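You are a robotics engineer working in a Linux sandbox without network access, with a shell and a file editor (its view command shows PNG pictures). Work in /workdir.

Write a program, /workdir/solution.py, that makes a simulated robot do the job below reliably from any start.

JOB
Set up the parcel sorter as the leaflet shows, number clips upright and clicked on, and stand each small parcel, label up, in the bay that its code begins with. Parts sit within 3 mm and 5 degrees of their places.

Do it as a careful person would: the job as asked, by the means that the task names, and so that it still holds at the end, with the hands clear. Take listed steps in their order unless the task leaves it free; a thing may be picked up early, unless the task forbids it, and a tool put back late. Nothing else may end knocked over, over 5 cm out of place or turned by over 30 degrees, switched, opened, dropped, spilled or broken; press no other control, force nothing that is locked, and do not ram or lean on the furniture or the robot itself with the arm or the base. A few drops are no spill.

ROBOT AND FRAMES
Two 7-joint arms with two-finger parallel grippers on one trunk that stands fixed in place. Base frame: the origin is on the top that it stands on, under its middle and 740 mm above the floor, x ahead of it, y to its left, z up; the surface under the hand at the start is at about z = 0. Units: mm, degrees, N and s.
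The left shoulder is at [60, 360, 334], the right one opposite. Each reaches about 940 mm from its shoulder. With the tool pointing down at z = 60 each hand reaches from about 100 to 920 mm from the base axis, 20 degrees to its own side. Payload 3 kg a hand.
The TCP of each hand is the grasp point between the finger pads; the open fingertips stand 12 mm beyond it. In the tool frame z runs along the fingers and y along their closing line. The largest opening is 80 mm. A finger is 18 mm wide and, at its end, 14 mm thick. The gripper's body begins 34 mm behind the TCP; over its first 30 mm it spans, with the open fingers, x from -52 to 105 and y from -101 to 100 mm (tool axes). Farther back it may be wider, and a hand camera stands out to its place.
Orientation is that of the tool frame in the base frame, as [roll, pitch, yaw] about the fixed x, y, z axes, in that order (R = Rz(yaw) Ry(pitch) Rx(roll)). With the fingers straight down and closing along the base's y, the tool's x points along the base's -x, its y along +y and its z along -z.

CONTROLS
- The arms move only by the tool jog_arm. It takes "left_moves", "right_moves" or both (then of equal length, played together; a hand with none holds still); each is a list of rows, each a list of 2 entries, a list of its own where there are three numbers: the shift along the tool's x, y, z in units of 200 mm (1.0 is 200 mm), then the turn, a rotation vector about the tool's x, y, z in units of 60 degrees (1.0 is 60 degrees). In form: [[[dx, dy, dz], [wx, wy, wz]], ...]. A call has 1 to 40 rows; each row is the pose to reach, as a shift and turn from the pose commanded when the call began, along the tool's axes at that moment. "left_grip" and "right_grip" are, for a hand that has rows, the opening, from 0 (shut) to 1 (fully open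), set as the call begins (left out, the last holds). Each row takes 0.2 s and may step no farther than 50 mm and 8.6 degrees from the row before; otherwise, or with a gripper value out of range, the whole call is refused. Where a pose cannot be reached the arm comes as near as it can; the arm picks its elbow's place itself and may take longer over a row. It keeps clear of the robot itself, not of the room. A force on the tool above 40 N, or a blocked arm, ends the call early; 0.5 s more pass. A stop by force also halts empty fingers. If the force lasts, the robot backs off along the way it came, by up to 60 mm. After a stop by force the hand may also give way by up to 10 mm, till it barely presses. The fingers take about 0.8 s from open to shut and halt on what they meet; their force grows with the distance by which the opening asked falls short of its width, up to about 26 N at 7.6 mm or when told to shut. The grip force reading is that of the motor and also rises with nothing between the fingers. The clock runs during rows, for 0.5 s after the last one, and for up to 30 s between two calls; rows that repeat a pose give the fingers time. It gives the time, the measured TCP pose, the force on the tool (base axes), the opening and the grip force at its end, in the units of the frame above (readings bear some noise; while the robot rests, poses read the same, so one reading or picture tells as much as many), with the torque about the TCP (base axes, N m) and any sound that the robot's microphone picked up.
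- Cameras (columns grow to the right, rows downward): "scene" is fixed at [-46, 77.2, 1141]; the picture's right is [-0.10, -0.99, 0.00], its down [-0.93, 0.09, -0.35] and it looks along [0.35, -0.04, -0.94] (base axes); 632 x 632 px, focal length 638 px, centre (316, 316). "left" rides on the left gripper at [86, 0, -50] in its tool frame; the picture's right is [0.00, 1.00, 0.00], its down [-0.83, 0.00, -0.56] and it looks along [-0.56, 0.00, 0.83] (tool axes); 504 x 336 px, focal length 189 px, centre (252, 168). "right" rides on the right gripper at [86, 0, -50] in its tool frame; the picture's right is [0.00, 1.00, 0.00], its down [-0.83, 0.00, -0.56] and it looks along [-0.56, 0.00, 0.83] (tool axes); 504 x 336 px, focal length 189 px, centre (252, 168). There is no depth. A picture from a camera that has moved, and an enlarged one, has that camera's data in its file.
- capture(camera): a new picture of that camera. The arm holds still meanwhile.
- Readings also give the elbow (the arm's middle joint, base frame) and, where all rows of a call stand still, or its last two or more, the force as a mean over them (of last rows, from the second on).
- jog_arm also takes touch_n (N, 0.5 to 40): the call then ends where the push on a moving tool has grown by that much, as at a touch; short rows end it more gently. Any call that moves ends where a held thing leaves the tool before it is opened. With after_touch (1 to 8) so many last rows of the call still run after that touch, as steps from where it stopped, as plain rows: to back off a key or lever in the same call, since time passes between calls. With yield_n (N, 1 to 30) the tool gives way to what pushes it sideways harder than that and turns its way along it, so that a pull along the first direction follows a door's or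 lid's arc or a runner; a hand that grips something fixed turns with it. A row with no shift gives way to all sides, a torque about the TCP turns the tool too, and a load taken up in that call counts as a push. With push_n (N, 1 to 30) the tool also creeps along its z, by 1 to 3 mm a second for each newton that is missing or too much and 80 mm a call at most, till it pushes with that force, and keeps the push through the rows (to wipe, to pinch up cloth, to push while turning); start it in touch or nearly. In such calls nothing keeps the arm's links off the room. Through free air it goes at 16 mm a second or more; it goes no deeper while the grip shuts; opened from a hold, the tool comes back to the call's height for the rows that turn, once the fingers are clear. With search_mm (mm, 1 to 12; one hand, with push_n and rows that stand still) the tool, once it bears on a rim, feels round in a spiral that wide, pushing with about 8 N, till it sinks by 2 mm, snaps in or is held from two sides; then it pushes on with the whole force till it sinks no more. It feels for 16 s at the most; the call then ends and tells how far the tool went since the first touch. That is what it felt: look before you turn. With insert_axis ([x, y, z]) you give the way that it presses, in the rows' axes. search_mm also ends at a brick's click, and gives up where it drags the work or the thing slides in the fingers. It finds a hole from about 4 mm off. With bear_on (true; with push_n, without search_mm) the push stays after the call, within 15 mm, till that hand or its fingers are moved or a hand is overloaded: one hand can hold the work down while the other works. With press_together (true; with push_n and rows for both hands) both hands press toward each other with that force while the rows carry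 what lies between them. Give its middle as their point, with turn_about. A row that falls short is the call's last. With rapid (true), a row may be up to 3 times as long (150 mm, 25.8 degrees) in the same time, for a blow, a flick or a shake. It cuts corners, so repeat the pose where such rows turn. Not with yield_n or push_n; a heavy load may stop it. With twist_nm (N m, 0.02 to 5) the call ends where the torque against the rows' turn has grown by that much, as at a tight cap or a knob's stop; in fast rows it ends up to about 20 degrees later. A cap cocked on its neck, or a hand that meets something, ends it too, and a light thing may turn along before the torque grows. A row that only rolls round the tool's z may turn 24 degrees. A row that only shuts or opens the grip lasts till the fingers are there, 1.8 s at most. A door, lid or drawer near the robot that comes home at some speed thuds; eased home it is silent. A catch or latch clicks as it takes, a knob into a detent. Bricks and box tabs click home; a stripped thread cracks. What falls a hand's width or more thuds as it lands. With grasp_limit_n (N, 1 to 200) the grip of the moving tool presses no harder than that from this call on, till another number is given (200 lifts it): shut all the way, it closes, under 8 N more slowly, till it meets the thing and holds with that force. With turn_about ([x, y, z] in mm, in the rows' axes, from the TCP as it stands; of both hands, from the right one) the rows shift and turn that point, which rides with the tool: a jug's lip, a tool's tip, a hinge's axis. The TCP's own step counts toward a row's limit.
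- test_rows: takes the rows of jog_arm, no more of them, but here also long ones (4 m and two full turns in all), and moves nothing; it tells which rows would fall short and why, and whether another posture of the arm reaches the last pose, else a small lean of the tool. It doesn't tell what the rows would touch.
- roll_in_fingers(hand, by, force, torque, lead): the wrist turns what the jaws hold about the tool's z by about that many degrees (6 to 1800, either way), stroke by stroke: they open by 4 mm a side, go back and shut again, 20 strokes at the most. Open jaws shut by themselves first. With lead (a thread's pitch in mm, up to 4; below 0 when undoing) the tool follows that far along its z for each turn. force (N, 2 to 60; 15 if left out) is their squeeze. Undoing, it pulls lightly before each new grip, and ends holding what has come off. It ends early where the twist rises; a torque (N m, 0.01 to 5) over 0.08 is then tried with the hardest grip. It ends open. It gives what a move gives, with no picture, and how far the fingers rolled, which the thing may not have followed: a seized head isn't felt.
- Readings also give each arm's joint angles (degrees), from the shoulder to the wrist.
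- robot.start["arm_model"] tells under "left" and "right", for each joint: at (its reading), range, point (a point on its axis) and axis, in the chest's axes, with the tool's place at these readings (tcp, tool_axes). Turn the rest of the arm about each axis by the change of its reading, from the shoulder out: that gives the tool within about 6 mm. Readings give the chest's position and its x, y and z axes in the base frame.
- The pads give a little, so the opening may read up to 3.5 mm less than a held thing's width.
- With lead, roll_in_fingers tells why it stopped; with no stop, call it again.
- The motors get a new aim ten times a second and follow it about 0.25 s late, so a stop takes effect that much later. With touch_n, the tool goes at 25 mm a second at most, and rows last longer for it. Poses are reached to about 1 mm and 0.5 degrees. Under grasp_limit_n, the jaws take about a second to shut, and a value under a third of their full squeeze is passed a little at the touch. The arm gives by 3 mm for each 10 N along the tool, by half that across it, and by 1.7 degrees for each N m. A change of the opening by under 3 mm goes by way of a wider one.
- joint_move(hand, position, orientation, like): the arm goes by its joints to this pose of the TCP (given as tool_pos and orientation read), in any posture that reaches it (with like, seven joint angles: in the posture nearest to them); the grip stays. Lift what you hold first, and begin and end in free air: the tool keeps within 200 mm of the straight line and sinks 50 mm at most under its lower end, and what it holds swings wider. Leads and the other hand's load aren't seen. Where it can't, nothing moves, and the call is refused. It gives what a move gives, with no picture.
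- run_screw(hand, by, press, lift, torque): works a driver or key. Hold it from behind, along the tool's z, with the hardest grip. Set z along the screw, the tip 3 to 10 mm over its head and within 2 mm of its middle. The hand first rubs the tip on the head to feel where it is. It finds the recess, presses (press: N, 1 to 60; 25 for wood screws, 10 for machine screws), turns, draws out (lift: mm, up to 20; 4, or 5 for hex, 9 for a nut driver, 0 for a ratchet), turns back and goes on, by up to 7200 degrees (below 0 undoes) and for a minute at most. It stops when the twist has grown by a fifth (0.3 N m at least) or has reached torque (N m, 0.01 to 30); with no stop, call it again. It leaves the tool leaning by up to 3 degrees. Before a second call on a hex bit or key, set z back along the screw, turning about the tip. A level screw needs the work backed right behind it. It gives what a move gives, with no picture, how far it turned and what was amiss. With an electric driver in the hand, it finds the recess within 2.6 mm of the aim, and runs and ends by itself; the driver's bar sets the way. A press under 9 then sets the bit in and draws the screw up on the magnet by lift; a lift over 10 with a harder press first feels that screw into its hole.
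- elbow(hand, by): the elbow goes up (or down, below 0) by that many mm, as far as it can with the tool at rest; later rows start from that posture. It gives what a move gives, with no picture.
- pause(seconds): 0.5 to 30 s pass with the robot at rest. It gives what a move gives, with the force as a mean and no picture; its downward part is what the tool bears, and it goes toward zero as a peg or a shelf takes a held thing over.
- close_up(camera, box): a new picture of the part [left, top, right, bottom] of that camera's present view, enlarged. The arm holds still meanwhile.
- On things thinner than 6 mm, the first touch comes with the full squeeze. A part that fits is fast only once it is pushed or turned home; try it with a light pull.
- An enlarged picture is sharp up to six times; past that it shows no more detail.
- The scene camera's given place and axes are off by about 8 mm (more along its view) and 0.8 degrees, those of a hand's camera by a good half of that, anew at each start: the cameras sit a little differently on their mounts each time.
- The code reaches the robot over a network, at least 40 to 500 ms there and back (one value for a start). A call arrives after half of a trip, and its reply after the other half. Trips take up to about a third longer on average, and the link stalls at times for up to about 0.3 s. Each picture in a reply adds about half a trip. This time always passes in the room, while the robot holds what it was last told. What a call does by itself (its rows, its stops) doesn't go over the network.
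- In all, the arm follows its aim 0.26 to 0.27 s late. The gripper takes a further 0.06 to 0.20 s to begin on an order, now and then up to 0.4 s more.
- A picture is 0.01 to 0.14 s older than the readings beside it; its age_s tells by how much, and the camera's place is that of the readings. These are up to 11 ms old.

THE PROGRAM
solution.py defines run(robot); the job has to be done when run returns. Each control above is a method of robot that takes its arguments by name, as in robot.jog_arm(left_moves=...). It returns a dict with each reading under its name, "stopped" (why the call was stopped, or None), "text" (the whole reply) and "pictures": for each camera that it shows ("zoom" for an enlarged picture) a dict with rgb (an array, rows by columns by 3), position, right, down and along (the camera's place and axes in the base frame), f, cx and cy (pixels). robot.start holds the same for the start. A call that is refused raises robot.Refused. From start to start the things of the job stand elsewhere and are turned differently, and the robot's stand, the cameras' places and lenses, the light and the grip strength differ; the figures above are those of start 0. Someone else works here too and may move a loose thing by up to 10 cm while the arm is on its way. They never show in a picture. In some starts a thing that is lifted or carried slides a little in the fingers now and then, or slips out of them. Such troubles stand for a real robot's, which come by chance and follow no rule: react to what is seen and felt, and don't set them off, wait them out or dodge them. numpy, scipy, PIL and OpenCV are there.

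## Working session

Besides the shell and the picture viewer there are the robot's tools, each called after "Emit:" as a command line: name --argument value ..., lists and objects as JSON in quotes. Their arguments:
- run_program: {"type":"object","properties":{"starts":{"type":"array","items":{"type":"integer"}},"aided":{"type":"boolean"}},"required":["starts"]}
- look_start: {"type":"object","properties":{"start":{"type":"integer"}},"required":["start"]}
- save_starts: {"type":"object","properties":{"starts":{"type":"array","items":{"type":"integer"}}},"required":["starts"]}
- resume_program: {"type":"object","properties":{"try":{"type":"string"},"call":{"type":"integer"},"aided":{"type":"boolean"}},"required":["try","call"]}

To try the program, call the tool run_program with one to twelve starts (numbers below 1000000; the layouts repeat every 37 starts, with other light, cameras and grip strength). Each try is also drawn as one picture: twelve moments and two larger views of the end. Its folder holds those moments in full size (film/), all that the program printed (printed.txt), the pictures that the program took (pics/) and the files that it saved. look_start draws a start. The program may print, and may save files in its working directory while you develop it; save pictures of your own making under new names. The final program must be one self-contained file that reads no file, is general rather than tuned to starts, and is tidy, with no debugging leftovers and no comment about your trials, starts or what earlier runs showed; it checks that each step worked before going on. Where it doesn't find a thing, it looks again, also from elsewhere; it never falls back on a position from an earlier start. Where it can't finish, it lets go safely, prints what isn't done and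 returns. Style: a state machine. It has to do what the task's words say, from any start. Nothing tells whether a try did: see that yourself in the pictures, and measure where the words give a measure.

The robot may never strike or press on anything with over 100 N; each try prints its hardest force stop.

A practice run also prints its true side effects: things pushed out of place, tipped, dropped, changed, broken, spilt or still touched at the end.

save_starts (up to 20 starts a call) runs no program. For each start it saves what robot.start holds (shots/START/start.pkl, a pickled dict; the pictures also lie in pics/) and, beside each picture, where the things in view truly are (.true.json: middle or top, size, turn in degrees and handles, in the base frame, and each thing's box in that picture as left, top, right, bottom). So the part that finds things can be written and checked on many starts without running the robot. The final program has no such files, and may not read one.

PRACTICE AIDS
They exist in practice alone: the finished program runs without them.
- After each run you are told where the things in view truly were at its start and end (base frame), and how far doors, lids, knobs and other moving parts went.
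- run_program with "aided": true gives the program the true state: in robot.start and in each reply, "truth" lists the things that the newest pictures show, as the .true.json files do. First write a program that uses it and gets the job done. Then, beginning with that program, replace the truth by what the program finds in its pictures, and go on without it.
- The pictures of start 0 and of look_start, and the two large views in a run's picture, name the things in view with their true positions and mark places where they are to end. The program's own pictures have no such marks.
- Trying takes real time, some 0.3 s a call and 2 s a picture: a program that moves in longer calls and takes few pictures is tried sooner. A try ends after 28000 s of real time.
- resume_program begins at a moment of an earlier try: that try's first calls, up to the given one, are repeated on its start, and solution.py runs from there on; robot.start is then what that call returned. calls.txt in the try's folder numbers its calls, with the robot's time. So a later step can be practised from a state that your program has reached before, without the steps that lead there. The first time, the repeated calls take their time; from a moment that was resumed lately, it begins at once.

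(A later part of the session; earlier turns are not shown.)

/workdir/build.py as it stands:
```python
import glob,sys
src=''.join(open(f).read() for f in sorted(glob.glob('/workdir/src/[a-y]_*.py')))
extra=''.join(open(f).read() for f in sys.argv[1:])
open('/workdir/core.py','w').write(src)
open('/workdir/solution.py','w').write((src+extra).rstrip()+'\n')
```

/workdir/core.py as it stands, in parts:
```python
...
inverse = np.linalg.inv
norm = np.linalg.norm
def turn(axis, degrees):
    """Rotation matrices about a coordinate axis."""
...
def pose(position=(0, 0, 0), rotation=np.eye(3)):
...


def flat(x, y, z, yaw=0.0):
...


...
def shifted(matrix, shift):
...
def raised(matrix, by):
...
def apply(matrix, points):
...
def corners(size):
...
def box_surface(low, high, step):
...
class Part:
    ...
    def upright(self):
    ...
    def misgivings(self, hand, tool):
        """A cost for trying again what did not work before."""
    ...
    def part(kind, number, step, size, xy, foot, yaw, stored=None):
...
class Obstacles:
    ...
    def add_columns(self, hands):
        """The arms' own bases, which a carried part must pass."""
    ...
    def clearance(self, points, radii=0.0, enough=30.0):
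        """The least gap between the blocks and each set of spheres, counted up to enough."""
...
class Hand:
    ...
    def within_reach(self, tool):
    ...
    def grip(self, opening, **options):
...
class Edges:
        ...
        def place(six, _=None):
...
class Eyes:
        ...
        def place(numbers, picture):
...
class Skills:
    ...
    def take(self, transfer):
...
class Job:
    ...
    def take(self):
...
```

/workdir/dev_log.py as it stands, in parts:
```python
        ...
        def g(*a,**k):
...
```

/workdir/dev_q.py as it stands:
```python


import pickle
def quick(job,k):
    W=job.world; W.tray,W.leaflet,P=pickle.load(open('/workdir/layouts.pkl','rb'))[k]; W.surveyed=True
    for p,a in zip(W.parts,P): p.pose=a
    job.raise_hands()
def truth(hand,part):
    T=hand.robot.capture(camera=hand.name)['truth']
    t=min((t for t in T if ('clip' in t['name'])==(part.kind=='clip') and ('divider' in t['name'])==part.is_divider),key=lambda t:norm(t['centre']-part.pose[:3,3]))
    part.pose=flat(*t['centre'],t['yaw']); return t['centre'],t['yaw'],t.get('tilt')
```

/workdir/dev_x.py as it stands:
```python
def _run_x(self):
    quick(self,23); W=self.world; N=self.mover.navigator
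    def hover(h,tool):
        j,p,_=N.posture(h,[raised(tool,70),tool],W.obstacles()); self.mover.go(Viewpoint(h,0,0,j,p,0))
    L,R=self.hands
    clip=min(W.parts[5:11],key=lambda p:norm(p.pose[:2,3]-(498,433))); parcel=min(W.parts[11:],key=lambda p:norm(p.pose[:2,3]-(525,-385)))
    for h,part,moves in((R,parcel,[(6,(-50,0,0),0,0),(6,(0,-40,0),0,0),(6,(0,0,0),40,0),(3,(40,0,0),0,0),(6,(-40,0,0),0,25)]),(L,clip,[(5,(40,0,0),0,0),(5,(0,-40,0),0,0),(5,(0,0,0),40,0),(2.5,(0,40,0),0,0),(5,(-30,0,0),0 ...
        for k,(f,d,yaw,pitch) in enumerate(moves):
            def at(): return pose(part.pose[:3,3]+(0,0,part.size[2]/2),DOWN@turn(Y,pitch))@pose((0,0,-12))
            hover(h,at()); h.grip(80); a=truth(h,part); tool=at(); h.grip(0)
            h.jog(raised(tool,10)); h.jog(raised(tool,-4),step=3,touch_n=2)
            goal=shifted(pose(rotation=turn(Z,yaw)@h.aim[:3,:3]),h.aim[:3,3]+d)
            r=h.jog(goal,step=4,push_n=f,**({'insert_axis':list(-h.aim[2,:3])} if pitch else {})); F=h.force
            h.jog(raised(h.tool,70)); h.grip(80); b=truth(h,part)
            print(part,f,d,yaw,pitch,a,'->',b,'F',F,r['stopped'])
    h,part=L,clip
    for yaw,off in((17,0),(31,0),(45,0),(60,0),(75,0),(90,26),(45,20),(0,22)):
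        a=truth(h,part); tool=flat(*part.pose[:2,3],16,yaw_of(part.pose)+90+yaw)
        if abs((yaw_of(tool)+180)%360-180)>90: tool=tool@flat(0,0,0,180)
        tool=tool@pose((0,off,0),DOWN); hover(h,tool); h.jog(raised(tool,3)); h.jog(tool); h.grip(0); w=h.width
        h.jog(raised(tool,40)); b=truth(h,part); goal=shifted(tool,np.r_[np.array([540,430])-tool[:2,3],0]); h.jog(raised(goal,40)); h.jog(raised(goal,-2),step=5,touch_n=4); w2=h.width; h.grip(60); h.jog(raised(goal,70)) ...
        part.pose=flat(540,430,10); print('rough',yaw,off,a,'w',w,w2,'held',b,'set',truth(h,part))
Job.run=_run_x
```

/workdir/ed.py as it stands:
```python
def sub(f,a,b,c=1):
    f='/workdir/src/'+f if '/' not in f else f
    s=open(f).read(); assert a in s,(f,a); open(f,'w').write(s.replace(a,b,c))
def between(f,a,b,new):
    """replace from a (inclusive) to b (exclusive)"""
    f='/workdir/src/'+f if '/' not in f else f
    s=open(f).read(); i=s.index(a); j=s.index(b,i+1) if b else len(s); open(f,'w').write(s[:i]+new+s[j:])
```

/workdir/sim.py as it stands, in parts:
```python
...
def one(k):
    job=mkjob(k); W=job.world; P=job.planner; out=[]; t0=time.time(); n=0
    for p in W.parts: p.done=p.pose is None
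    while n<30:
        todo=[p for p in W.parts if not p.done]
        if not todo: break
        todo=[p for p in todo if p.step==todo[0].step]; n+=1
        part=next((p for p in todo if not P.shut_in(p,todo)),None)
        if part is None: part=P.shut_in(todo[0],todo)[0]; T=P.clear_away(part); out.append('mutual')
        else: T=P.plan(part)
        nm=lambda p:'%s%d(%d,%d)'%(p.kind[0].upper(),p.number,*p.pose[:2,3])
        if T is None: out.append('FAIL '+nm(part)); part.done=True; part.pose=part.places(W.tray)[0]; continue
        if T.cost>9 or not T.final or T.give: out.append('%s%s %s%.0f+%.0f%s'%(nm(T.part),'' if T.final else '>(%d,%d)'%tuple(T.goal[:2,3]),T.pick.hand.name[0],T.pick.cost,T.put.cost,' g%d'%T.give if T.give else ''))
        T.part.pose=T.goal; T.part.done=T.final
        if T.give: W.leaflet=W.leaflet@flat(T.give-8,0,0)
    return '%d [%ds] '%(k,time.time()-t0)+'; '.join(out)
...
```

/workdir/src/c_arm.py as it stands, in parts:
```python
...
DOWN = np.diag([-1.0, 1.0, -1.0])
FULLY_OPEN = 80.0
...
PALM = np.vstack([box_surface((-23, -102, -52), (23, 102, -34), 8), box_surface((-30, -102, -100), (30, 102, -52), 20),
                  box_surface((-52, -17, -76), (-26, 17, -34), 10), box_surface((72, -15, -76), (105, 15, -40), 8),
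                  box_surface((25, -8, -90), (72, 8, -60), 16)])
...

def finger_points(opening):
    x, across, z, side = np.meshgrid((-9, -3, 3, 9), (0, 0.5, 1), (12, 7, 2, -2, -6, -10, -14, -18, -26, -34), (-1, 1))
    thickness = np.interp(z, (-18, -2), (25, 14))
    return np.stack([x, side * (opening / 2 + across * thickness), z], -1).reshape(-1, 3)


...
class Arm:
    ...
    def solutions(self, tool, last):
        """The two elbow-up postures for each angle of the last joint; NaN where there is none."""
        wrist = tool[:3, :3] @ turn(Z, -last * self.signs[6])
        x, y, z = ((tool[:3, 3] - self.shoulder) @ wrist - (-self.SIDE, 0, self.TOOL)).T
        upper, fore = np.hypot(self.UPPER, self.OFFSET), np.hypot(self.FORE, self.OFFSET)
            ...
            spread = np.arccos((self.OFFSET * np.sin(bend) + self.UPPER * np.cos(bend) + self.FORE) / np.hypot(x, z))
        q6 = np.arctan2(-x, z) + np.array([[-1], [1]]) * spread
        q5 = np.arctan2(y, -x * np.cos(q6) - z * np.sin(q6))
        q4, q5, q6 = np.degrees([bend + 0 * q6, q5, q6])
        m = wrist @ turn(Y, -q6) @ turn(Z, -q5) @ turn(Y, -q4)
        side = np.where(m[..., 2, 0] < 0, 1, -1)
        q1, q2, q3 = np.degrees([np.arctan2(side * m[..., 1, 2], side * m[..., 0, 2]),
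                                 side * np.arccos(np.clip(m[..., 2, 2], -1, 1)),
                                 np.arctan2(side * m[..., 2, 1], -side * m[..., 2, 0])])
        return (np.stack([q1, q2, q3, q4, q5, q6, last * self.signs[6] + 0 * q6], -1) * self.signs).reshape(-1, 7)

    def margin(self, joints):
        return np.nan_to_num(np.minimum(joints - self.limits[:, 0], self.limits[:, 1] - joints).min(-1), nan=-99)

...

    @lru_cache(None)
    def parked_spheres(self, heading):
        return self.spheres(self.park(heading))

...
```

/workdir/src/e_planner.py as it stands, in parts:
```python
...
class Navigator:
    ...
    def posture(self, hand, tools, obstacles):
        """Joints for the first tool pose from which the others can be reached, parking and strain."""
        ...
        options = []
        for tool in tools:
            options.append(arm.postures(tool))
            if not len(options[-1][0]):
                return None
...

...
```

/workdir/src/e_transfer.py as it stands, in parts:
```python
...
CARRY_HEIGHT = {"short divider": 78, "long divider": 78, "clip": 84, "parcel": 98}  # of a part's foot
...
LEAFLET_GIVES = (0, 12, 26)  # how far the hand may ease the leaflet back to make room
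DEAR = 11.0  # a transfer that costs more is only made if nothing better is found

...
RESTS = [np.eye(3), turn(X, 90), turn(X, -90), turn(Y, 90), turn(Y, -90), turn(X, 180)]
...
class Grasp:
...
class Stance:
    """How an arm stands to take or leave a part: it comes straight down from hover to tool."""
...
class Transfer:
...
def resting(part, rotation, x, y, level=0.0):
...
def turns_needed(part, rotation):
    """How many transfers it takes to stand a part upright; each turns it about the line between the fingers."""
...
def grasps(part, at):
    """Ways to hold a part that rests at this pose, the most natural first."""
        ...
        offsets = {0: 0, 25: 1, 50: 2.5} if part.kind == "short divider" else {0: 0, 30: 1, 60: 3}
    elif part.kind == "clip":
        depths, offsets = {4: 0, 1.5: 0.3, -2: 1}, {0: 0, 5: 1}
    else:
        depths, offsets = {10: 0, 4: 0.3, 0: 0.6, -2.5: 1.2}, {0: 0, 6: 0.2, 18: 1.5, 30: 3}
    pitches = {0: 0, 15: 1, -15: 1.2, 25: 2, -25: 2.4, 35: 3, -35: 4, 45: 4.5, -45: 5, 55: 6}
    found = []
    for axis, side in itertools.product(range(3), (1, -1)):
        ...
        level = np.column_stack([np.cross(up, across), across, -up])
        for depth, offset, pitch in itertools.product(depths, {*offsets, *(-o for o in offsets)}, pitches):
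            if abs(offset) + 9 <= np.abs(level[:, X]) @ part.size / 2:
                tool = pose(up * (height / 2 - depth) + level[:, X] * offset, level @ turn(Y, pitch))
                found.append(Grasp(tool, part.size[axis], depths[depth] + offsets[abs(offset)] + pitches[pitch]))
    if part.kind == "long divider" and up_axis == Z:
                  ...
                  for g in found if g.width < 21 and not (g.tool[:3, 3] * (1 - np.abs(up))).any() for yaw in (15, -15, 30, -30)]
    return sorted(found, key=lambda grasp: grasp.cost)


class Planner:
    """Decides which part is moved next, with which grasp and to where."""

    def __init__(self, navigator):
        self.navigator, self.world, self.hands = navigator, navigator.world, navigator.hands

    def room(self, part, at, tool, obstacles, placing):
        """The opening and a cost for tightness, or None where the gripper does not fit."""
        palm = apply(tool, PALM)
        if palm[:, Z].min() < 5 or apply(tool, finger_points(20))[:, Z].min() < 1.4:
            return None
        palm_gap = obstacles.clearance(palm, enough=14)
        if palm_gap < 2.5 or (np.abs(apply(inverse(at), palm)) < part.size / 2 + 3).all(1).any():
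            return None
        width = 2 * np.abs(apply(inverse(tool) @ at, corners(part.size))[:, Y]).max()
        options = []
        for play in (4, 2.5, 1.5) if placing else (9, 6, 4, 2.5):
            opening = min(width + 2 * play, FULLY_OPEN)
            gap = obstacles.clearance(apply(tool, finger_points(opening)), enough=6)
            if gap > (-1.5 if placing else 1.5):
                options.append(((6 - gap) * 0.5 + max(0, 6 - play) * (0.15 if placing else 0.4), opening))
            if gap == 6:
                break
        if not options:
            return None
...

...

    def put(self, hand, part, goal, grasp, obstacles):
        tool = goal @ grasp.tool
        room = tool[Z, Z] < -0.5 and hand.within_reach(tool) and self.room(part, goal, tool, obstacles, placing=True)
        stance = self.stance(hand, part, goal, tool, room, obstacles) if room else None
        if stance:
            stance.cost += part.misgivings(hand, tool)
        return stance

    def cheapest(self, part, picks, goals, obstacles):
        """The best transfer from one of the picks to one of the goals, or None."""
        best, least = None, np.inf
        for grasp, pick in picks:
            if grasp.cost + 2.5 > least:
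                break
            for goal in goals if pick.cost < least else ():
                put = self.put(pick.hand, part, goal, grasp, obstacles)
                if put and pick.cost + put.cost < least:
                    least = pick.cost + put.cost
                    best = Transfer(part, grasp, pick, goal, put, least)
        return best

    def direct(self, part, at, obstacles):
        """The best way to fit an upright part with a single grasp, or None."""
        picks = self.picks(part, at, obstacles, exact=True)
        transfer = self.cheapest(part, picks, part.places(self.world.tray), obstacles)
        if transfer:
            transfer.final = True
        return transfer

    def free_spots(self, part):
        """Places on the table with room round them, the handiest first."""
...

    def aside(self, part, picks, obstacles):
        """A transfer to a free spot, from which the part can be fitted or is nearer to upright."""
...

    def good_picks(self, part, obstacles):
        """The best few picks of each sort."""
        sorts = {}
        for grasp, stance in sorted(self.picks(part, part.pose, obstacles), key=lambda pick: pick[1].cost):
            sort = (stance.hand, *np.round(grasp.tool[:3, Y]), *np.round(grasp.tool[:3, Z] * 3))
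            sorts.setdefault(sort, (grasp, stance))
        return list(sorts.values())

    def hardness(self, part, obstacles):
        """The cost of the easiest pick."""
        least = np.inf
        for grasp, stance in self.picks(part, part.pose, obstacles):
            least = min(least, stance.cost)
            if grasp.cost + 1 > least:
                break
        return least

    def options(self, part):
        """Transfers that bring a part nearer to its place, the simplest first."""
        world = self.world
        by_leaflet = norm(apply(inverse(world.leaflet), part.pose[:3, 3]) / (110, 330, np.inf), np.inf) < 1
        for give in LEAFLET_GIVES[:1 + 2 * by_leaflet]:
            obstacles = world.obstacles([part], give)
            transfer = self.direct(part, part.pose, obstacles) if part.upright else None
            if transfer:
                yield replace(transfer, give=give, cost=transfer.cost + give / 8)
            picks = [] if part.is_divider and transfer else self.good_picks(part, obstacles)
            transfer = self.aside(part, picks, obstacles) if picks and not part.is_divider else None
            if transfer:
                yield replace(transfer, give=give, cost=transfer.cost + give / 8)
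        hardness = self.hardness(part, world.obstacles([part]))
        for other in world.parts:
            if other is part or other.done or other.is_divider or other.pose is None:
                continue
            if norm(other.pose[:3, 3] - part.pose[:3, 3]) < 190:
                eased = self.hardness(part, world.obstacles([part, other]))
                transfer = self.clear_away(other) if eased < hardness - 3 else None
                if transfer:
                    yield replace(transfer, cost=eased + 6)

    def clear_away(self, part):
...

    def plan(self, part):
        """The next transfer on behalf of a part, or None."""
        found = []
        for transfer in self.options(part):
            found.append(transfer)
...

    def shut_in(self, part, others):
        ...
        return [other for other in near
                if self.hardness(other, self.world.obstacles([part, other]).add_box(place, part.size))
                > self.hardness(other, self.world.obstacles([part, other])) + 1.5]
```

Emit:
run_program --starts '[134]' --aided true

```text
start 134: the program ran to its end; ended at 334 s after 208 calls; force stops 5, the hardest at 51 N; side effects: none; picture: runs/017_start134/film.png
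truly, at the start (base frame, mm): short divider middle [296.0, 402.0, 22.0], turned 0.0 degrees; short divider middle [296.0, 364.0, 22.0], turned 0.0 degrees; short divider middle [296.0, 326.0, 22.0], turned 0.0 degrees; short divider middle [296.0, 288.0, 22.0], turned 0.0 degrees; long divider middle [466.0, 55.0, 22.0], turned -90.0 degrees; small parcel middle [384.0, -248.0, 31.0], turned 81.0 degrees; small parcel middle [525.0, -385.0, 36.0], turned -4.0 degrees; small parcel middle [147.0, -20.0, 28.0], turned 164.0 degrees; small parcel middle [521.0, -243.0, 34.0], turned 112.0 degrees; small parcel middle [222.0, -157.0, 29.0], turned 145.0 degrees; small parcel middle [196.0, -290.0, 38.0], turned -68.0 degrees; number clip middle [403.0, 367.0, 10.0], turned -84.0 degrees; number clip middle [464.0, 367.0, 10.0], turned 84.0 degrees; number clip middle [457.0, 295.0, 10.0], turned -130.0 degrees; number clip middle [434.0, 453.0, 10.0], turned 143.0 degrees; number clip middle [498.0, 433.0, 10.0], turned -56.0 degrees
truly, at the end (base frame, mm): short divider middle [296.0, 402.0, 22.0], turned 0.0 degrees; short divider middle [296.0, 364.0, 22.0], turned 0.0 degrees; short divider middle [296.0, 326.0, 22.0], turned 0.0 degrees; short divider middle [296.0, 288.0, 22.0], turned 0.0 degrees; long divider middle [466.0, 55.0, 22.0], turned -90.0 degrees; small parcel middle [384.0, -248.0, 31.0], turned 81.0 degrees; small parcel middle [456.0, -408.0, 36.0], turned -3.0 degrees; small parcel middle [147.0, -20.0, 28.0], turned 164.0 degrees; small parcel middle [521.0, -243.0, 34.0], turned 112.0 degrees; small parcel middle [222.0, -157.0, 29.0], turned 145.0 degrees; small parcel middle [196.0, -290.0, 38.0], turned -68.0 degrees; number clip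 middle [403.0, 367.0, 10.0], turned -84.0 degrees; number clip middle [464.0, 367.0, 10.0], turned 84.0 degrees; number clip middle [457.0, 295.0, 10.0], turned -130.0 degrees; number clip middle [437.0, 462.0, 10.0], turned 142.0 degrees; number clip middle [541.0, 430.0, 10.0], turned -103.0 degrees
4  0.4 -0.2] stopped in row 9 (right hand): the force on the tool passed its limit at 40 N (the readings are from after the stop); the commanded pose is now the measured one
parcel 2 6 (0, 0, 0) 40 0 ([482.0, -407.0, 36.0], -4.0, 0) -> ([482.0, -408.0, 36.0], -3.0, 0) F [-1.6  0.6  8. ] None
parcel 2 3 (40, 0, 0) 0 0 ([482.0, -408.0, 36.0], -3.0, 0) -> ([483.0, -408.0, 36.0], -3.0, 0) F [-1.2  0.  -0.2] stopped in row 3 (right hand): the force on the tool passed its limit at 40 N (the readings are from after the stop); the commanded pose is now the measured one
parcel 2 6 (-40, 0, 0) 0 25 ([483.0, -408.0, 36.0], -3.0, 0) -> ([456.0, -408.0, 36.0], -3.0, 0) F [2.1 0.6 7.8] None
clip 5 5 (40, 0, 0) 0 0 ([498.0, 433.0, 10.0], -56.0, 0) -> ([504.0, 434.0, 10.0], -56.0, 0) F [0.2 0.1 0.7] stopped in row 3 (left hand): the force on the tool passed its limit at 40 N (the readings are from after the stop); the commanded pose is now the measured one
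clip 5 5 (0, -40, 0) 0 0 ([504.0, 434.0, 10.0], -56.0, 0) -> ([506.0, 402.0, 10.0], -55.0, 0) F [0.9 1.1 3.5] None
clip 5 5 (0, 0, 0) 40 0 ([506.0, 402.0, 10.0], -55.0, 0) -> ([507.0, 403.0, 10.0], -16.0, 0) F [0.6 0.7 4.4] None
clip 5 2.5 (0, 40, 0) 0 0 ([507.0, 403.0, 10.0], -16.0, 0) -> ([506.0, 436.0, 10.0], -16.0, 0) F [-0.4 -0.4  2.6] None
clip 5 5 (-30, 0, 0) 0 25 ([506.0, 436.0, 10.0], -16.0, 0) -> ([481.0, 436.0, 10.0], -15.0, 0) F [2.6 0.3 4.9] None
rough 17 0 ([481.0, 436.0, 10.0], -15.0, 0) w 74.5 77.1 held ([481.0, 436.0, 10.0], -15.0, 0) set ([479.0, 432.0, 10.0], -11.0, 0)
rough 31 0 ([479.0, 432.0, 10.0], -11.0, 0) w 31.7 31.7 held ([479.0, 432.0, 50.0], -11.0, 0) set ([541.0, 431.0, 10.0], -12.0, 0)
rough 45 0 ([541.0, 431.0, 10.0], -12.0, 0) w 31.1 31.1 held ([541.0, 431.0, 50.0], -12.0, 0) set ([540.0, 430.0, 10.0], -12.0, 0)
rough 60 0 ([540.0, 430.0, 10.0], -12.0, 0) w 16.8 16.8 held ([543.0, 427.0, 49.0], -42.0, 0) set ([543.0, 427.0, 10.0], -42.0, 0)
rough 75 0 ([543.0, 427.0, 10.0], -42.0, 0) w 16.7 16.7 held ([544.0, 426.0, 49.0], -58.0, 0) set ([541.0, 428.0, 10.0], -57.0, 0)
rough 90 26 ([541.0, 428.0, 10.0], -57.0, 0) w 16.8 16.8 held ([563.0, 441.0, 51.0], -57.0, 0) set ([541.0, 429.0, 10.0], -57.0, 0)
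rough 45 20 ([541.0, 429.0, 10.0], -57.0, 0) w 16.9 16.9 held ([523.0, 442.0, 50.0], -103.0, 0) set ([542.0, 439.0, 10.0], -103.0, 0)
rough 0 22 ([542.0, 439.0, 10.0], -103.0, 0) w 27.5 27.5 held ([547.0, 461.0, 52.0], -103.0, 0) set ([541.0, 430.0, 10.0], -103.0, 0)
calls 208 pics 44 t 333.4
```

```bash
cd /workdir && grep -B2 push_n runs/017_start134/trace.txt | cut -c1-130 | head -30; head -2 runs/017_start134/printed.txt | cut -c1-130
```

```text
  #8 t14 jog_a r [ 525.5 -385.2   93.8] w 0.0 F [0.4 0.5 0. ]   
  #9 t16 jog_a r [ 525.3 -385.3   84.3] w 0.0 F [ 0.5 -0.4  0.5] {'touch_n': 2} stopped in row 5 (right hand): the force on the to
  #10 t20 jog_a r [ 476.8 -385.3   84.2] w 0.0 F [2.6 0.8 7.1] {'push_n': 6}  
--
  #18 t32 jog_a r [ 480.3 -384.9   94.2] w 0.0 F [0.9 1.7 0.7]   
  #19 t34 jog_a r [ 479.4 -385.    84.3] w 0.0 F [0.  0.7 0.1] {'touch_n': 2} stopped in row 5 (right hand): the force on the tool
  #20 t36 jog_a r [ 481.  -413.1   84.2] w 14.0 F [-0.4  0.4 -0.2] {'push_n': 6} stopped in row 9 (right hand): the force on the t
--
  #28 t49 jog_a r [ 482.  -406.8   94.3] w 0.3 F [ 0.3  0.1 -0.2]   
  #29 t51 jog_a r [ 481.8 -406.8   84.2] w 0.3 F [-0.6  0.1  0. ] {'touch_n': 2} stopped in row 5 (right hand): the force on the t
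  #30 t53 jog_a r [ 482.1 -406.6   84.2] w 0.3 F [-1.6  0.6  8. ] {'push_n': 6}  
--
  #38 t65 jog_a r [ 482.  -407.5   94.6] w 0.0 F [0.1 0.3 0.1]   
  #39 t67 jog_a r [ 481.6 -407.6   84.2] w 0.0 F [-0.4  1.2  0.8] {'touch_n': 2} stopped in row 5 (right hand): the force on the t
  #40 t69 jog_a r [ 485.8 -407.6   84.3] w 9.4 F [-1.2  0.  -0.2] {'push_n': 3} stopped in row 3 (right hand): the force on the to
--
  #48 t81 jog_a r [ 487.7 -408.9   92.8] w 0.3 F [-0.1 -0.4  0. ]   
  #49 t82 jog_a r [ 488.2 -408.3   87. ] w 0.3 F [-0.1 -0.5  0.5] {'touch_n': 2} stopped in row 4 (right hand): the force on the t
  #50 t86 jog_a r [ 449.  -408.2   87. ] w 0.3 F [2.1 0.6 7.8] {'push_n': 6, 'insert_axis': [np.float64(-0.42261826174069944), np.
--
  #59 t101 jog_a l [498.1 432.6  41.7] w 0.0 F [ 0.3 -0.2  0.7]   
  #60 t103 jog_a l [497.8 432.8  32.2] w 0.0 F [1.  0.5 0.5] {'touch_n': 2} stopped in row 5 (left hand): the force on the tool ch
  #61 t105 jog_a l [504.6 432.8  32.5] w 4.0 F [0.2 0.1 0.7] {'push_n': 5} stopped in row 3 (left hand): the force on the tool pas
--
  #69 t116 jog_a l [504.7 434.4  41.4] w 0.1 F [-0.3 -0.9 -0.8]   
  #70 t119 jog_a l [504.2 434.8  32.5] w 0.1 F [-0.1 -0.2  0.4] {'touch_n': 2} stopped in row 5 (left hand): the force on the tool
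  #71 t122 jog_a l [504.2 394.   32.3] w 0.1 F [0.9 1.1 3.5] {'push_n': 5}  
--
  #79 t133 jog_a l [505.6 401.5  42.1] w 0.0 F [ 0.  -0.3  0.2]   
  #80 t135 jog_a l [505.8 401.6  32.5] w 0.0 F [-0.7  0.  -1. ] {'touch_n': 2} stopped in row 5 (left hand): the force on the tool
parcel 2 6 (-50, 0, 0) 0 0 ([525.0, -385.0, 36.0], -4.0, 0) -> ([480.0, -385.0, 36.0], -4.0, 0) F [2.6 0.8 7.1] None
parcel 2 6 (0, -40, 0) 0 0 ([480.0, -385.0, 36.0], -4.0, 0) -> ([482.0, -407.0, 36.0], -4.0, 0) F [-0.4  0.4 -0.2] stopped in row 
```

```bash
cd /workdir && python - <<'E'
s=open('dev_x.py').read()
s=s[:s.index('    h,part=L,clip')]+'Job.run=_run_x\n'
s=s.replace("[(6,(-50,0,0),0,0),(6,(0,-40,0),0,0),(6,(0,0,0),40,0),(3,(40,0,0),0,0),(6,(-40,0,0),0,25)]","[(6,(-80,0,0),0,0),(6,(0,-80,0),0,0),(6,(80,0,0),0,0),(5,(0,60,0),0,25),(5,(-70,0,0),0,35),(5,(70,0,0),0,35),(5,(0,-60,0),0,-25),(6,(0,0,0),40,0)]")
s=s.replace("[(5,(40,0,0),0,0),(5,(0,-40,0),0,0),(5,(0,0,0),40,0),(2.5,(0,40,0),0,0),(5,(-30,0,0),0,25)]","[(4,(50,0,0),0,0),(4,(0,-50,0),0,0),(4,(0,50,0),0,25),(4,(-40,0,0),0,35)]")
s=s.replace("h.grip(0)","h.grip(5)").replace("'F',F,r['stopped']","'F',F,bool(r['stopped'])")
open('dev_x.py','w').write(s)
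E
python build.py dev_q.py dev_x.py dev_log.py
```

```text
(no output)
```

Emit:
run_program --starts '[134]' --aided true

```text
start 134: the program ran to its end; ended at 216 s after 124 calls; force stops 4, the hardest at 40 N; side effects: none; picture: runs/018_start134/film.png
truly, at the start (base frame, mm): short divider middle [296.0, 402.0, 22.0], turned 0.0 degrees; short divider middle [296.0, 364.0, 22.0], turned 0.0 degrees; short divider middle [296.0, 326.0, 22.0], turned 0.0 degrees; short divider middle [296.0, 288.0, 22.0], turned 0.0 degrees; long divider middle [466.0, 55.0, 22.0], turned -90.0 degrees; small parcel middle [384.0, -248.0, 31.0], turned 81.0 degrees; small parcel middle [525.0, -385.0, 36.0], turned -4.0 degrees; small parcel middle [147.0, -20.0, 28.0], turned 164.0 degrees; small parcel middle [521.0, -243.0, 34.0], turned 112.0 degrees; small parcel middle [222.0, -157.0, 29.0], turned 145.0 degrees; small parcel middle [196.0, -290.0, 38.0], turned -68.0 degrees; number clip middle [403.0, 367.0, 10.0], turned -84.0 degrees; number clip middle [464.0, 367.0, 10.0], turned 84.0 degrees; number clip middle [457.0, 295.0, 10.0], turned -130.0 degrees; number clip middle [434.0, 453.0, 10.0], turned 143.0 degrees; number clip middle [498.0, 433.0, 10.0], turned -56.0 degrees
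truly, at the end (base frame, mm): short divider middle [296.0, 402.0, 22.0], turned 0.0 degrees; short divider middle [296.0, 364.0, 22.0], turned 0.0 degrees; short divider middle [296.0, 326.0, 22.0], turned 0.0 degrees; short divider middle [296.0, 288.0, 22.0], turned 0.0 degrees; long divider middle [466.0, 55.0, 22.0], turned -90.0 degrees; small parcel middle [384.0, -248.0, 31.0], turned 81.0 degrees; small parcel middle [455.0, -381.0, 36.0], turned -2.0 degrees; small parcel middle [147.0, -20.0, 28.0], turned 164.0 degrees; small parcel middle [521.0, -243.0, 34.0], turned 112.0 degrees; small parcel middle [222.0, -157.0, 29.0], turned 145.0 degrees; small parcel middle [196.0, -290.0, 38.0], turned -68.0 degrees; number clip middle [403.0, 367.0, 10.0], turned -84.0 degrees; number clip middle [464.0, 367.0, 10.0], turned 84.0 degrees; number clip middle [457.0, 295.0, 10.0], turned -130.0 degrees; number clip middle [434.0, 453.0, 10.0], turned 143.0 degrees; number clip middle [481.0, 429.0, 10.0], turned -54.0 degrees
parcel 2 6 (-80, 0, 0) 0 0 ([525.0, -385.0, 36.0], -4.0, 0) -> ([447.0, -385.0, 36.0], -4.0, 0) F [ 1.7 -0.4  4.4] False
parcel 2 6 (0, -80, 0) 0 0 ([447.0, -385.0, 36.0], -4.0, 0) -> ([447.0, -387.0, 36.0], -4.0, 0) F [ 0.4  0.8 -0.3] True
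parcel 2 6 (80, 0, 0) 0 0 ([447.0, -387.0, 36.0], -4.0, 0) -> ([448.0, -387.0, 36.0], -4.0, 0) F [-0.4  0.2  0.4] True
parcel 2 5 (0, 60, 0) 0 25 ([448.0, -387.0, 36.0], -4.0, 0) -> ([449.0, -357.0, 36.0], -4.0, 0) F [-0.7 -1.2 11. ] False
parcel 2 5 (-70, 0, 0) 0 35 ([449.0, -357.0, 36.0], -4.0, 0) -> ([397.0, -357.0, 36.0], -3.0, 0) F [ 2.  -0.3  8.3] False
parcel 2 5 (70, 0, 0) 0 35 ([397.0, -357.0, 36.0], -3.0, 0) -> ([455.0, -358.0, 36.0], -3.0, 0) F [-1.  -0.2  4.1] False
parcel 2 5 (0, -60, 0) 0 -25 ([455.0, -358.0, 36.0], -3.0, 0) -> ([455.0, -381.0, 36.0], -2.0, 0) F [-1.2  1.2  8.3] False
parcel 2 6 (0, 0, 0) 40 0 ([455.0, -381.0, 36.0], -2.0, 0) -> ([455.0, -381.0, 36.0], -2.0, 0) F [-0.4 -0.1  0.5] True
clip 5 4 (50, 0, 0) 0 0 ([498.0, 433.0, 10.0], -56.0, 0) -> ([510.0, 433.0, 10.0], -56.0, 0) F [ 0.4 -0.3  0.6] True
clip 5 4 (0, -50, 0) 0 0 ([510.0, 433.0, 10.0], -56.0, 0) -> ([512.0, 393.0, 10.0], -56.0, 0) F [1.7 1.7 5.6] False
clip 5 4 (0, 50, 0) 0 25 ([512.0, 393.0, 10.0], -56.0, 0) -> ([511.0, 429.0, 10.0], -55.0, 0) F [ 0.4 -1.1  4.2] False
clip 5 4 (-40, 0, 0) 0 35 ([511.0, 429.0, 10.0], -55.0, 0) -> ([481.0, 429.0, 10.0], -54.0, 0) F [ 1.2 -0.6  3.3] False
calls 124 pics 24 t 214.9
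```

```bash
cd /workdir && python build.py && python - <<'E' 2>&1 | grep -E "core.py|seconds|^[0-9]" | cut -c1-130 | head -16
import cProfile,pstats
from sim import *
pr=cProfile.Profile(); pr.enable(); print(one(13)); pr.disable(); pstats.Stats(pr).sort_stats('cumtime').print_stats(30)
E
```

```text
13 [52s] C4(412,-156)>(160,-100) l9+1; C5(120,93)>(160,140) r8+1; P3(152,-567) r5+4; P4(243,-420)>(520,240) r10+0
         7689440 function calls (7683899 primitive calls) in 52.292 seconds
       20    0.000    0.000   49.390    2.469 /workdir/core.py:865(plan)
       43    0.002    0.000   49.389    1.149 /workdir/core.py:837(options)
     1603    0.208    0.000   42.882    0.027 /workdir/core.py:749(picks)
     4660    0.180    0.000   36.435    0.008 /workdir/core.py:739(stance)
     7472    0.947    0.000   35.620    0.005 /workdir/core.py:540(posture)
       74    0.015    0.000   30.893    0.417 /workdir/core.py:769(cheapest)
       34    0.000    0.000   29.703    0.874 /workdir/core.py:782(direct)
    15923    1.818    0.000   23.299    0.001 /workdir/core.py:327(postures)
     9481    0.415    0.000   13.059    0.001 /workdir/core.py:717(room)
    15923    7.975    0.001   12.068    0.001 /workdir/core.py:305(solutions)
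25173/19723    0.092    0.000   11.331    0.001 {built-in method builtins.sorted}
        9    0.001    0.000   11.011    1.223 /workdir/core.py:828(hardness)
        5    0.002    0.000   10.060    2.012 /workdir/core.py:820(good_picks)
    16749    1.135    0.000    9.544    0.001 /workdir/core.py:196(clearance)
```

```bash
cd /workdir && python - <<'E'
from ed import *
between('c_arm.py','def finger_points','    x, across','@lru_cache(200)\ndef finger_points(opening):\n')
between('c_arm.py','        q6 = np.arctan2(-x, z)','    def margin','''        q6 = np.arctan2(-x, z) + np.array([[-1], [1]]) * spread
        q5 = np.arctan2(y, -x * np.cos(q6) - z * np.sin(q6))
        side, index = np.nonzero(np.abs(q5) < np.radians(125))
        q4, q5, q6 = np.degrees([bend[index], q5[side, index], q6[side, index]])
        m = wrist[index] @ turn(Y, -q6) @ turn(Z, -q5) @ turn(Y, -q4)
        side = np.where(m[:, 2, 0] < 0, 1, -1)
        q1, q2, q3 = np.degrees([np.arctan2(side * m[:, 1, 2], side * m[:, 0, 2]),
                                 side * np.arccos(np.clip(m[:, 2, 2], -1, 1)),
                                 np.arctan2(side * m[:, 2, 1], -side * m[:, 2, 0])])
        return np.stack([q1, q2, q3, q4, q5, q6, last[index] * self.signs[6]], -1) * self.signs

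''')
sub('c_arm.py','The two elbow-up postures for each angle of the last joint; NaN where there is none.','The elbow-up postures for a tool pose at these angles of the last joint.')
between('c_arm.py','        return np.nan_to_num','    @lru_cache(None)\n    def parked','''        return np.minimum(joints - self.limits[:, 0], self.limits[:, 1] - joints).min(-1)

    def postures(self, tool):
        """Usable postures for a tool pose, and how strained each of them is."""
        joints = self.solutions(tool, np.arange(*self.limits[6], 2.0))
        joints = joints[self.margin(joints) > 3]
        q1, q2, q3 = (joints * self.signs)[:, :3].T
        out = turn(Z, q1) @ turn(Y, q2) @ turn(Z, q3) @ (self.OFFSET, 0, self.UPPER)
        reach = apply(tool, (0, 0, -self.TOOL)) - self.shoulder
        reach = reach - tool[:3, :3] @ turn(Z, -joints[:, 6] * self.signs[6]) @ (-self.SIDE, 0, 0)
        swing = np.abs(out[:, X] * reach[:, Y] - out[:, Y] * reach[:, X]) / norm(reach[:, :2], axis=1)
        strain = swing / 80 + np.abs(joints[:, 4]) / 60 + np.maximum(0, 15 - self.margin(joints)) / 4
        usable = out[:, Z] > 60
        return joints[usable], strain[usable]

''')
sub('e_planner.py','''        for tool in tools:
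            options.append(arm.postures(tool))
            if not len(options[-1][0]):''','''        for tool in reversed(tools):
            options.insert(0, arm.postures(tool))
            if not len(options[0][0]):''')
f='e_transfer.py'
sub(f,'''DEAR = 11.0''','''PITCHES = {0: 0, 15: 1, -15: 1.2, 25: 2, -25: 2.4, 35: 3, -35: 4, 45: 4.5, -45: 5, 55: 6}  # of the tool, with their costs
PUSHER = 5.0  # the opening with which a part is pushed
DEAR = 11.0''')
sub(f,"    pitches = {0: 0, 15: 1, -15: 1.2, 25: 2, -25: 2.4, 35: 3, -35: 4, 45: 4.5, -45: 5, 55: 6}\n","")
sub(f,"for o in offsets)}, pitches)","for o in offsets)}, PITCHES)"); sub(f,"+ pitches[pitch]","+ PITCHES[pitch]")
between(f,'    if part.kind == "clip":\n        found +=','class Planner','''    return sorted(found, key=lambda grasp: grasp.cost)


def rough_grasps(part, at):
    """Grasps of a clip askew or off its middle, which do to get it out of a tight place."""
    found, top = [], at[Z, 3] + np.abs(at[Z, :3]) @ part.size / 2
    for yaw, shift, depth, pitch in itertools.product(range(0, 360, 15), (0, 10, -10, 20, -20), (4, -2), PITCHES):
        if part.kind == "clip" and abs(pitch) < 40:
            tool = inverse(at) @ flat(*at[:2, 3], top - depth, yaw) @ pose(rotation=DOWN @ turn(Y, pitch))
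            cost = 3 + abs(shift) / 15 + (depth < 0) + PITCHES[pitch]
            found.append(Grasp(tool, 24, cost, pose(tool[:3, Y] * shift), exact=False))
    return sorted(found, key=lambda grasp: grasp.cost)


def pushers(part, at, way):
    """Tool poses behind a part from which the fingers can push it this way, with their costs."""
    top = at[Z, 3] + np.abs(at[Z, :3]) @ part.size / 2
    behind = at[:3, 3] - way * (np.abs(way @ at[:3, :3]) @ part.size / 2 + 5)
    heading = np.degrees(np.arctan2(way[Y], way[X]))
    for pitch, quarter in itertools.product(PITCHES, range(4)):
        tool = flat(*behind[:2], max(top - 4, 14), heading + 90 * quarter) @ pose(rotation=DOWN @ turn(Y, pitch))
        fingers = apply(tool, finger_points(PUSHER))
        ahead = (fingers[fingers[:, Z] < top + 4] - behind) @ way
        yield shifted(tool, -way * ahead.max()), PITCHES[pitch] + quarter % 2


''')
between(f,'    def room(','    def put(','''    def room(self, part, at, tool, obstacles, plays=(9, 6, 4, 2.5), least_gap=1.5, width=None):
        """The opening and a cost for tightness, or None where the gripper does not fit."""
        palm = apply(tool, PALM)
        if palm[:, Z].min() < 5 or apply(tool, finger_points(20))[:, Z].min() < 1.4:
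            return None
        palm_gap = obstacles.clearance(palm, enough=14)
        if palm_gap < 2.5 or (np.abs(apply(inverse(at), palm)) < part.size / 2 + 3).all(1).any():
            return None
        if width is None:
            width = 2 * np.abs(apply(inverse(tool) @ at, corners(part.size))[:, Y]).max()
        options = []
        for play in plays:
            opening = round(min(width + 2 * play, FULLY_OPEN), 1)
            gap = obstacles.clearance(apply(tool, finger_points(opening)), enough=6)
            if gap > least_gap:
                options.append(((6 - gap) * 0.5 + max(0, min(6, plays[0]) - play) * 0.4, opening))
            if gap == 6:
                break
        if not options:
            return None
        cost, opening = min(options)
        return opening, cost + (14 - palm_gap) * 0.25

    def stance(self, hand, part, at, tool, room, obstacles, then=()):
        opening, cost = room
        usual = max(45, CARRY_HEIGHT[part.kind] - apply(at, corners(part.size))[:, Z].min())
        for lift, extra in ((usual, 0), (48, 1.5))[:1 + (usual > 55)]:
            found = self.navigator.posture(hand, [raised(tool, lift), raised(tool, lift / 2), *then, tool], obstacles)
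            if found:
                joints, park, strain = found
                cost += strain + extra + part.misgivings(hand, tool)
                return Stance(hand, tool, raised(tool, lift), joints, park, opening, cost)
        return None

    def picks(self, part, at, candidates, obstacles):
        """Each way to take a part with one of the candidate grasps, as a grasp and a stance."""
        for grasp in candidates:
            tool = at @ grasp.tip @ grasp.tool
            able = [hand for hand in self.hands if hand.within_reach(tool)]
            room = able and self.room(part, at, tool, obstacles)
            for hand in able if room else ():
                stance = self.stance(hand, part, at, tool, room, obstacles)
                if stance:
                    stance.cost += grasp.cost + 0.4 * (hand.parked is not None)
                    yield grasp, stance

    def easiest(self, part, at, candidates, obstacles, limit=np.inf):
        """The cheapest pick under the limit, or None."""
        best = None
        for grasp, stance in self.picks(part, at, (g for g in candidates if g.cost + 1 < limit), obstacles):
            if stance.cost < limit:
                best, limit = (grasp, stance), stance.cost
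        return best

    def hardness(self, part, at, obstacles):
        pick = self.easiest(part, at, grasps(part, at) + rough_grasps(part, at), obstacles, limit=20)
        return pick[1].cost if pick else 20

''')
between(f,'    def put(','    def cheapest','''    def put(self, hand, part, goal, grasp, obstacles):
        tool = goal @ grasp.tool
        room = tool[Z, Z] < -0.5 and hand.within_reach(tool) and self.room(part, goal, tool, obstacles, (4, 2.5, 1.5), -1.5)
        return self.stance(hand, part, goal, tool, room, obstacles) if room else None

''')
between(f,'    def cheapest','    def free_spots','''    def cheapest(self, part, picks, goals, obstacles):
        """The best transfer from one of the picks to one of the goals, or None."""
        best, least = None, np.inf
        for grasp, pick in picks:
            for goal in goals if pick.cost < least else ():
                put = self.put(pick.hand, part, goal, grasp, obstacles)
                if put and pick.cost + put.cost < least:
                    least = pick.cost + put.cost
                    best = Transfer(part, grasp, pick, goal, put, least)
        return best

    def direct(self, part, at, obstacles, limit=20):
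        """The best way to fit an upright part with a single grasp, or None."""
        best, places = None, part.places(self.world.tray)
        for pick in self.picks(part, at, (g for g in grasps(part, at) if g.cost + 2.5 < limit), obstacles):
            transfer = self.cheapest(part, [pick], places, obstacles) if pick[1].cost < limit else None
            if transfer and transfer.cost < limit:
                best, limit = replace(transfer, final=True), transfer.cost
        return best

''')
between(f,'    def aside(','    def plan(','''    def good_picks(self, part, obstacles):
        """The best pick of each sort, the cheapest first."""
        sorts, at = {}, part.pose
        picks = list(self.picks(part, at, (g for g in grasps(part, at) if g.cost < 8), obstacles))
        rough = self.easiest(part, at, rough_grasps(part, at), obstacles, min([20] + [s.cost for _, s in picks]))
        for grasp, stance in sorted(picks + [rough] * bool(rough), key=lambda pick: pick[1].cost):
            sort = (stance.hand, *np.round(grasp.tool[:3, Y]), *np.round(grasp.tool[:3, Z] * 3))
            sorts.setdefault(sort, (grasp, stance))
        return list(sorts.values())

    def aside(self, part, obstacles):
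        """A transfer to a free spot, from which the part can be fitted or is nearer to upright."""
        picks, needed = self.good_picks(part, obstacles), turns_needed(part, part.pose)
        rests = [rest for rest in RESTS if turns_needed(part, rest) == max(0, needed - 1)]
        best, least = None, 40
        for count, spot in enumerate(self.free_spots(part) if picks else ()):
            goals = [resting(part, turn(Z, yaw) @ rest, *spot[:2]) for yaw in range(0, 360, 45) for rest in rests]
            options = filter(None, (self.cheapest(part, picks, [goal], obstacles) for goal in goals))
            for transfer in sorted(options, key=lambda transfer: transfer.cost)[:4]:
                onward = self.direct(part, transfer.goal, obstacles, least - transfer.cost) if needed < 2 else transfer
                if onward and transfer.cost + onward.cost < least:
                    best, least = transfer, transfer.cost + onward.cost
            if best and (count > 1 or least < picks[0][1].cost + 7):
                break
        return best and replace(best, cost=least + 2)

    def shove(self, part, obstacles):
        """A push along the table after which the part is easier to take."""
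        at, ends = part.pose, []
        fixed = self.world.obstacles([part]).add_columns(self.hands)
        skin = apply(at, box_surface(-part.size / 2, part.size / 2, 10))
        least_gap = min(4, fixed.clearance(skin) - 0.5)
        for way in np.r_[at[:3, :3].T, -at[:3, :3].T]:
            for distance in (30, 60, 90, 120) if abs(way[Z]) < 0.3 else ():
                if fixed.clearance(skin + way * distance) < least_gap:
                    break
                goal = shifted(at, way * distance)
                ends.append((self.hardness(part, goal, obstacles) + distance / 60, way, distance, goal))
        best, least = None, np.inf
        for hardness, way, distance, goal in sorted(ends, key=lambda end: end[0]):
            for (tool, cost), hand in itertools.product(pushers(part, at, way), self.hands):
                if hardness + cost > least or not hand.within_reach(tool):
                    continue
                shifts = way * np.array([[0], [0.5], [1]]) * (distance + 5)
                rooms = [self.room(part, shifted(at, s), shifted(tool, s), obstacles, (PUSHER / 2,), width=0) for s in shifts]
                end = shifted(tool, shifts[-1])
                stance = all(rooms) and self.stance(hand, part, at, tool, max(rooms), obstacles, [raised(end, 40), end])
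                if stance and hardness + cost + stance.cost / 2 < least:
                    least = hardness + cost + stance.cost / 2
                    best = Transfer(part, None, stance, goal, replace(stance, tool=end), least + 5)
        return best

    def options(self, part):
        """Transfers that bring a part nearer to its place, the simplest first; some are None."""
        world = self.world
        by_leaflet = norm(apply(inverse(world.leaflet), part.pose[:3, 3]) / (110, 330, np.inf), np.inf) < 1
        for give in LEAFLET_GIVES[:1 + 2 * by_leaflet]:
            obstacles = world.obstacles([part], give)
            for find in (lambda: part.upright and self.direct(part, part.pose, obstacles),
                         lambda: not part.is_divider and self.aside(part, obstacles)):
                transfer = find()
                yield transfer and replace(transfer, give=give, cost=transfer.cost + give / 8)
        obstacles = world.obstacles([part])
        hardness = self.hardness(part, part.pose, obstacles)
        if hardness < 8:
            return
        for other in world.parts:
            if not (other is part or other.done or other.is_divider or other.pose is None
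                    or norm(other.pose[:3, 3] - part.pose[:3, 3]) > 190):
                eased = self.hardness(part, part.pose, world.obstacles([part, other]))
                transfer = eased < hardness - 3 and self.clear_away(other)
                yield transfer and replace(transfer, cost=eased + transfer.pick.cost / 2 + 4)
        if not part.is_divider:
            yield self.shove(part, obstacles)

    def clear_away(self, part):
        obstacles = self.world.obstacles([part])
        return self.aside(part, obstacles) or self.shove(part, obstacles)

''')
sub(f,'for transfer in self.options(part):','for transfer in filter(None, self.options(part)):')
sub(f,'''self.hardness(other, self.world.obstacles([part, other]).add_box''','''self.hardness(other, other.pose, self.world.obstacles([part, other]).add_box''')
sub(f,'''> self.hardness(other, self.world''','''> self.hardness(other, other.pose, self.world''')
sub('/workdir/sim.py',"'' if T.final else '>(%d,%d)'%tuple(T.goal[:2,3])","'' if T.final else ('push' if T.grasp is None else '' if T.grasp.exact else '~')+'>(%d,%d)'%tuple(T.goal[:2,3])")
E
python build.py; (python sim.py > sim1.txt 2>&1 &) ; sleep 560; cat sim1.txt
```

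```text
0 [99s] C2(427,192)~>(460,160) l5+0; P5(145,-34)>(520,-260) r5+0; P6(192,-350)push>(196,-230) r5+5
1 [20s] C2(403,341)~>(460,-20) l4+0; C5(425,196)~>(160,-80) l4+3; P5(127,39)>(500,-260) r4+0
2 [12s] 
3 [47s] C3(664,396)~>(460,-180) l12+3; C4(560,481)>(460,-180) l0+0
4 [11s] L0(465,55) r3+0 g26; FAIL C5(128,64)
5 [206s] C3(421,-124)~>(440,-40) r3+0; C5(427,-366)~>(460,-40) r4+0; C5(460,-40) l5+4; P3(86,-563) r9+2; P4(397,-683) r5+4; P5(326,-575)>(520,100) r2+0
6 [201s] L0(465,55) r3+0 g12; C3(414,112)~>(380,-300) l7+0; P1(221,-458) r12+1; P3(212,-238) l9+1; P6(56,-172)push>(30,-187) l6+6; P6(30,-187)>(500,-280) r14+0
7 [242s] C2(187,264) r9+1; C3(422,81)~>(160,-80) l5+3; C4(584,366) l3+6; P3(190,-271)push>(205,-296) l3+3; P6(303,-346)>(380,-300) l1+0; P3(205,-296)push>(145,-193) l6+6
8 [69s] L0(465,105) r4+0 g12; P6(203,-338)>(380,-220) r14+0
```

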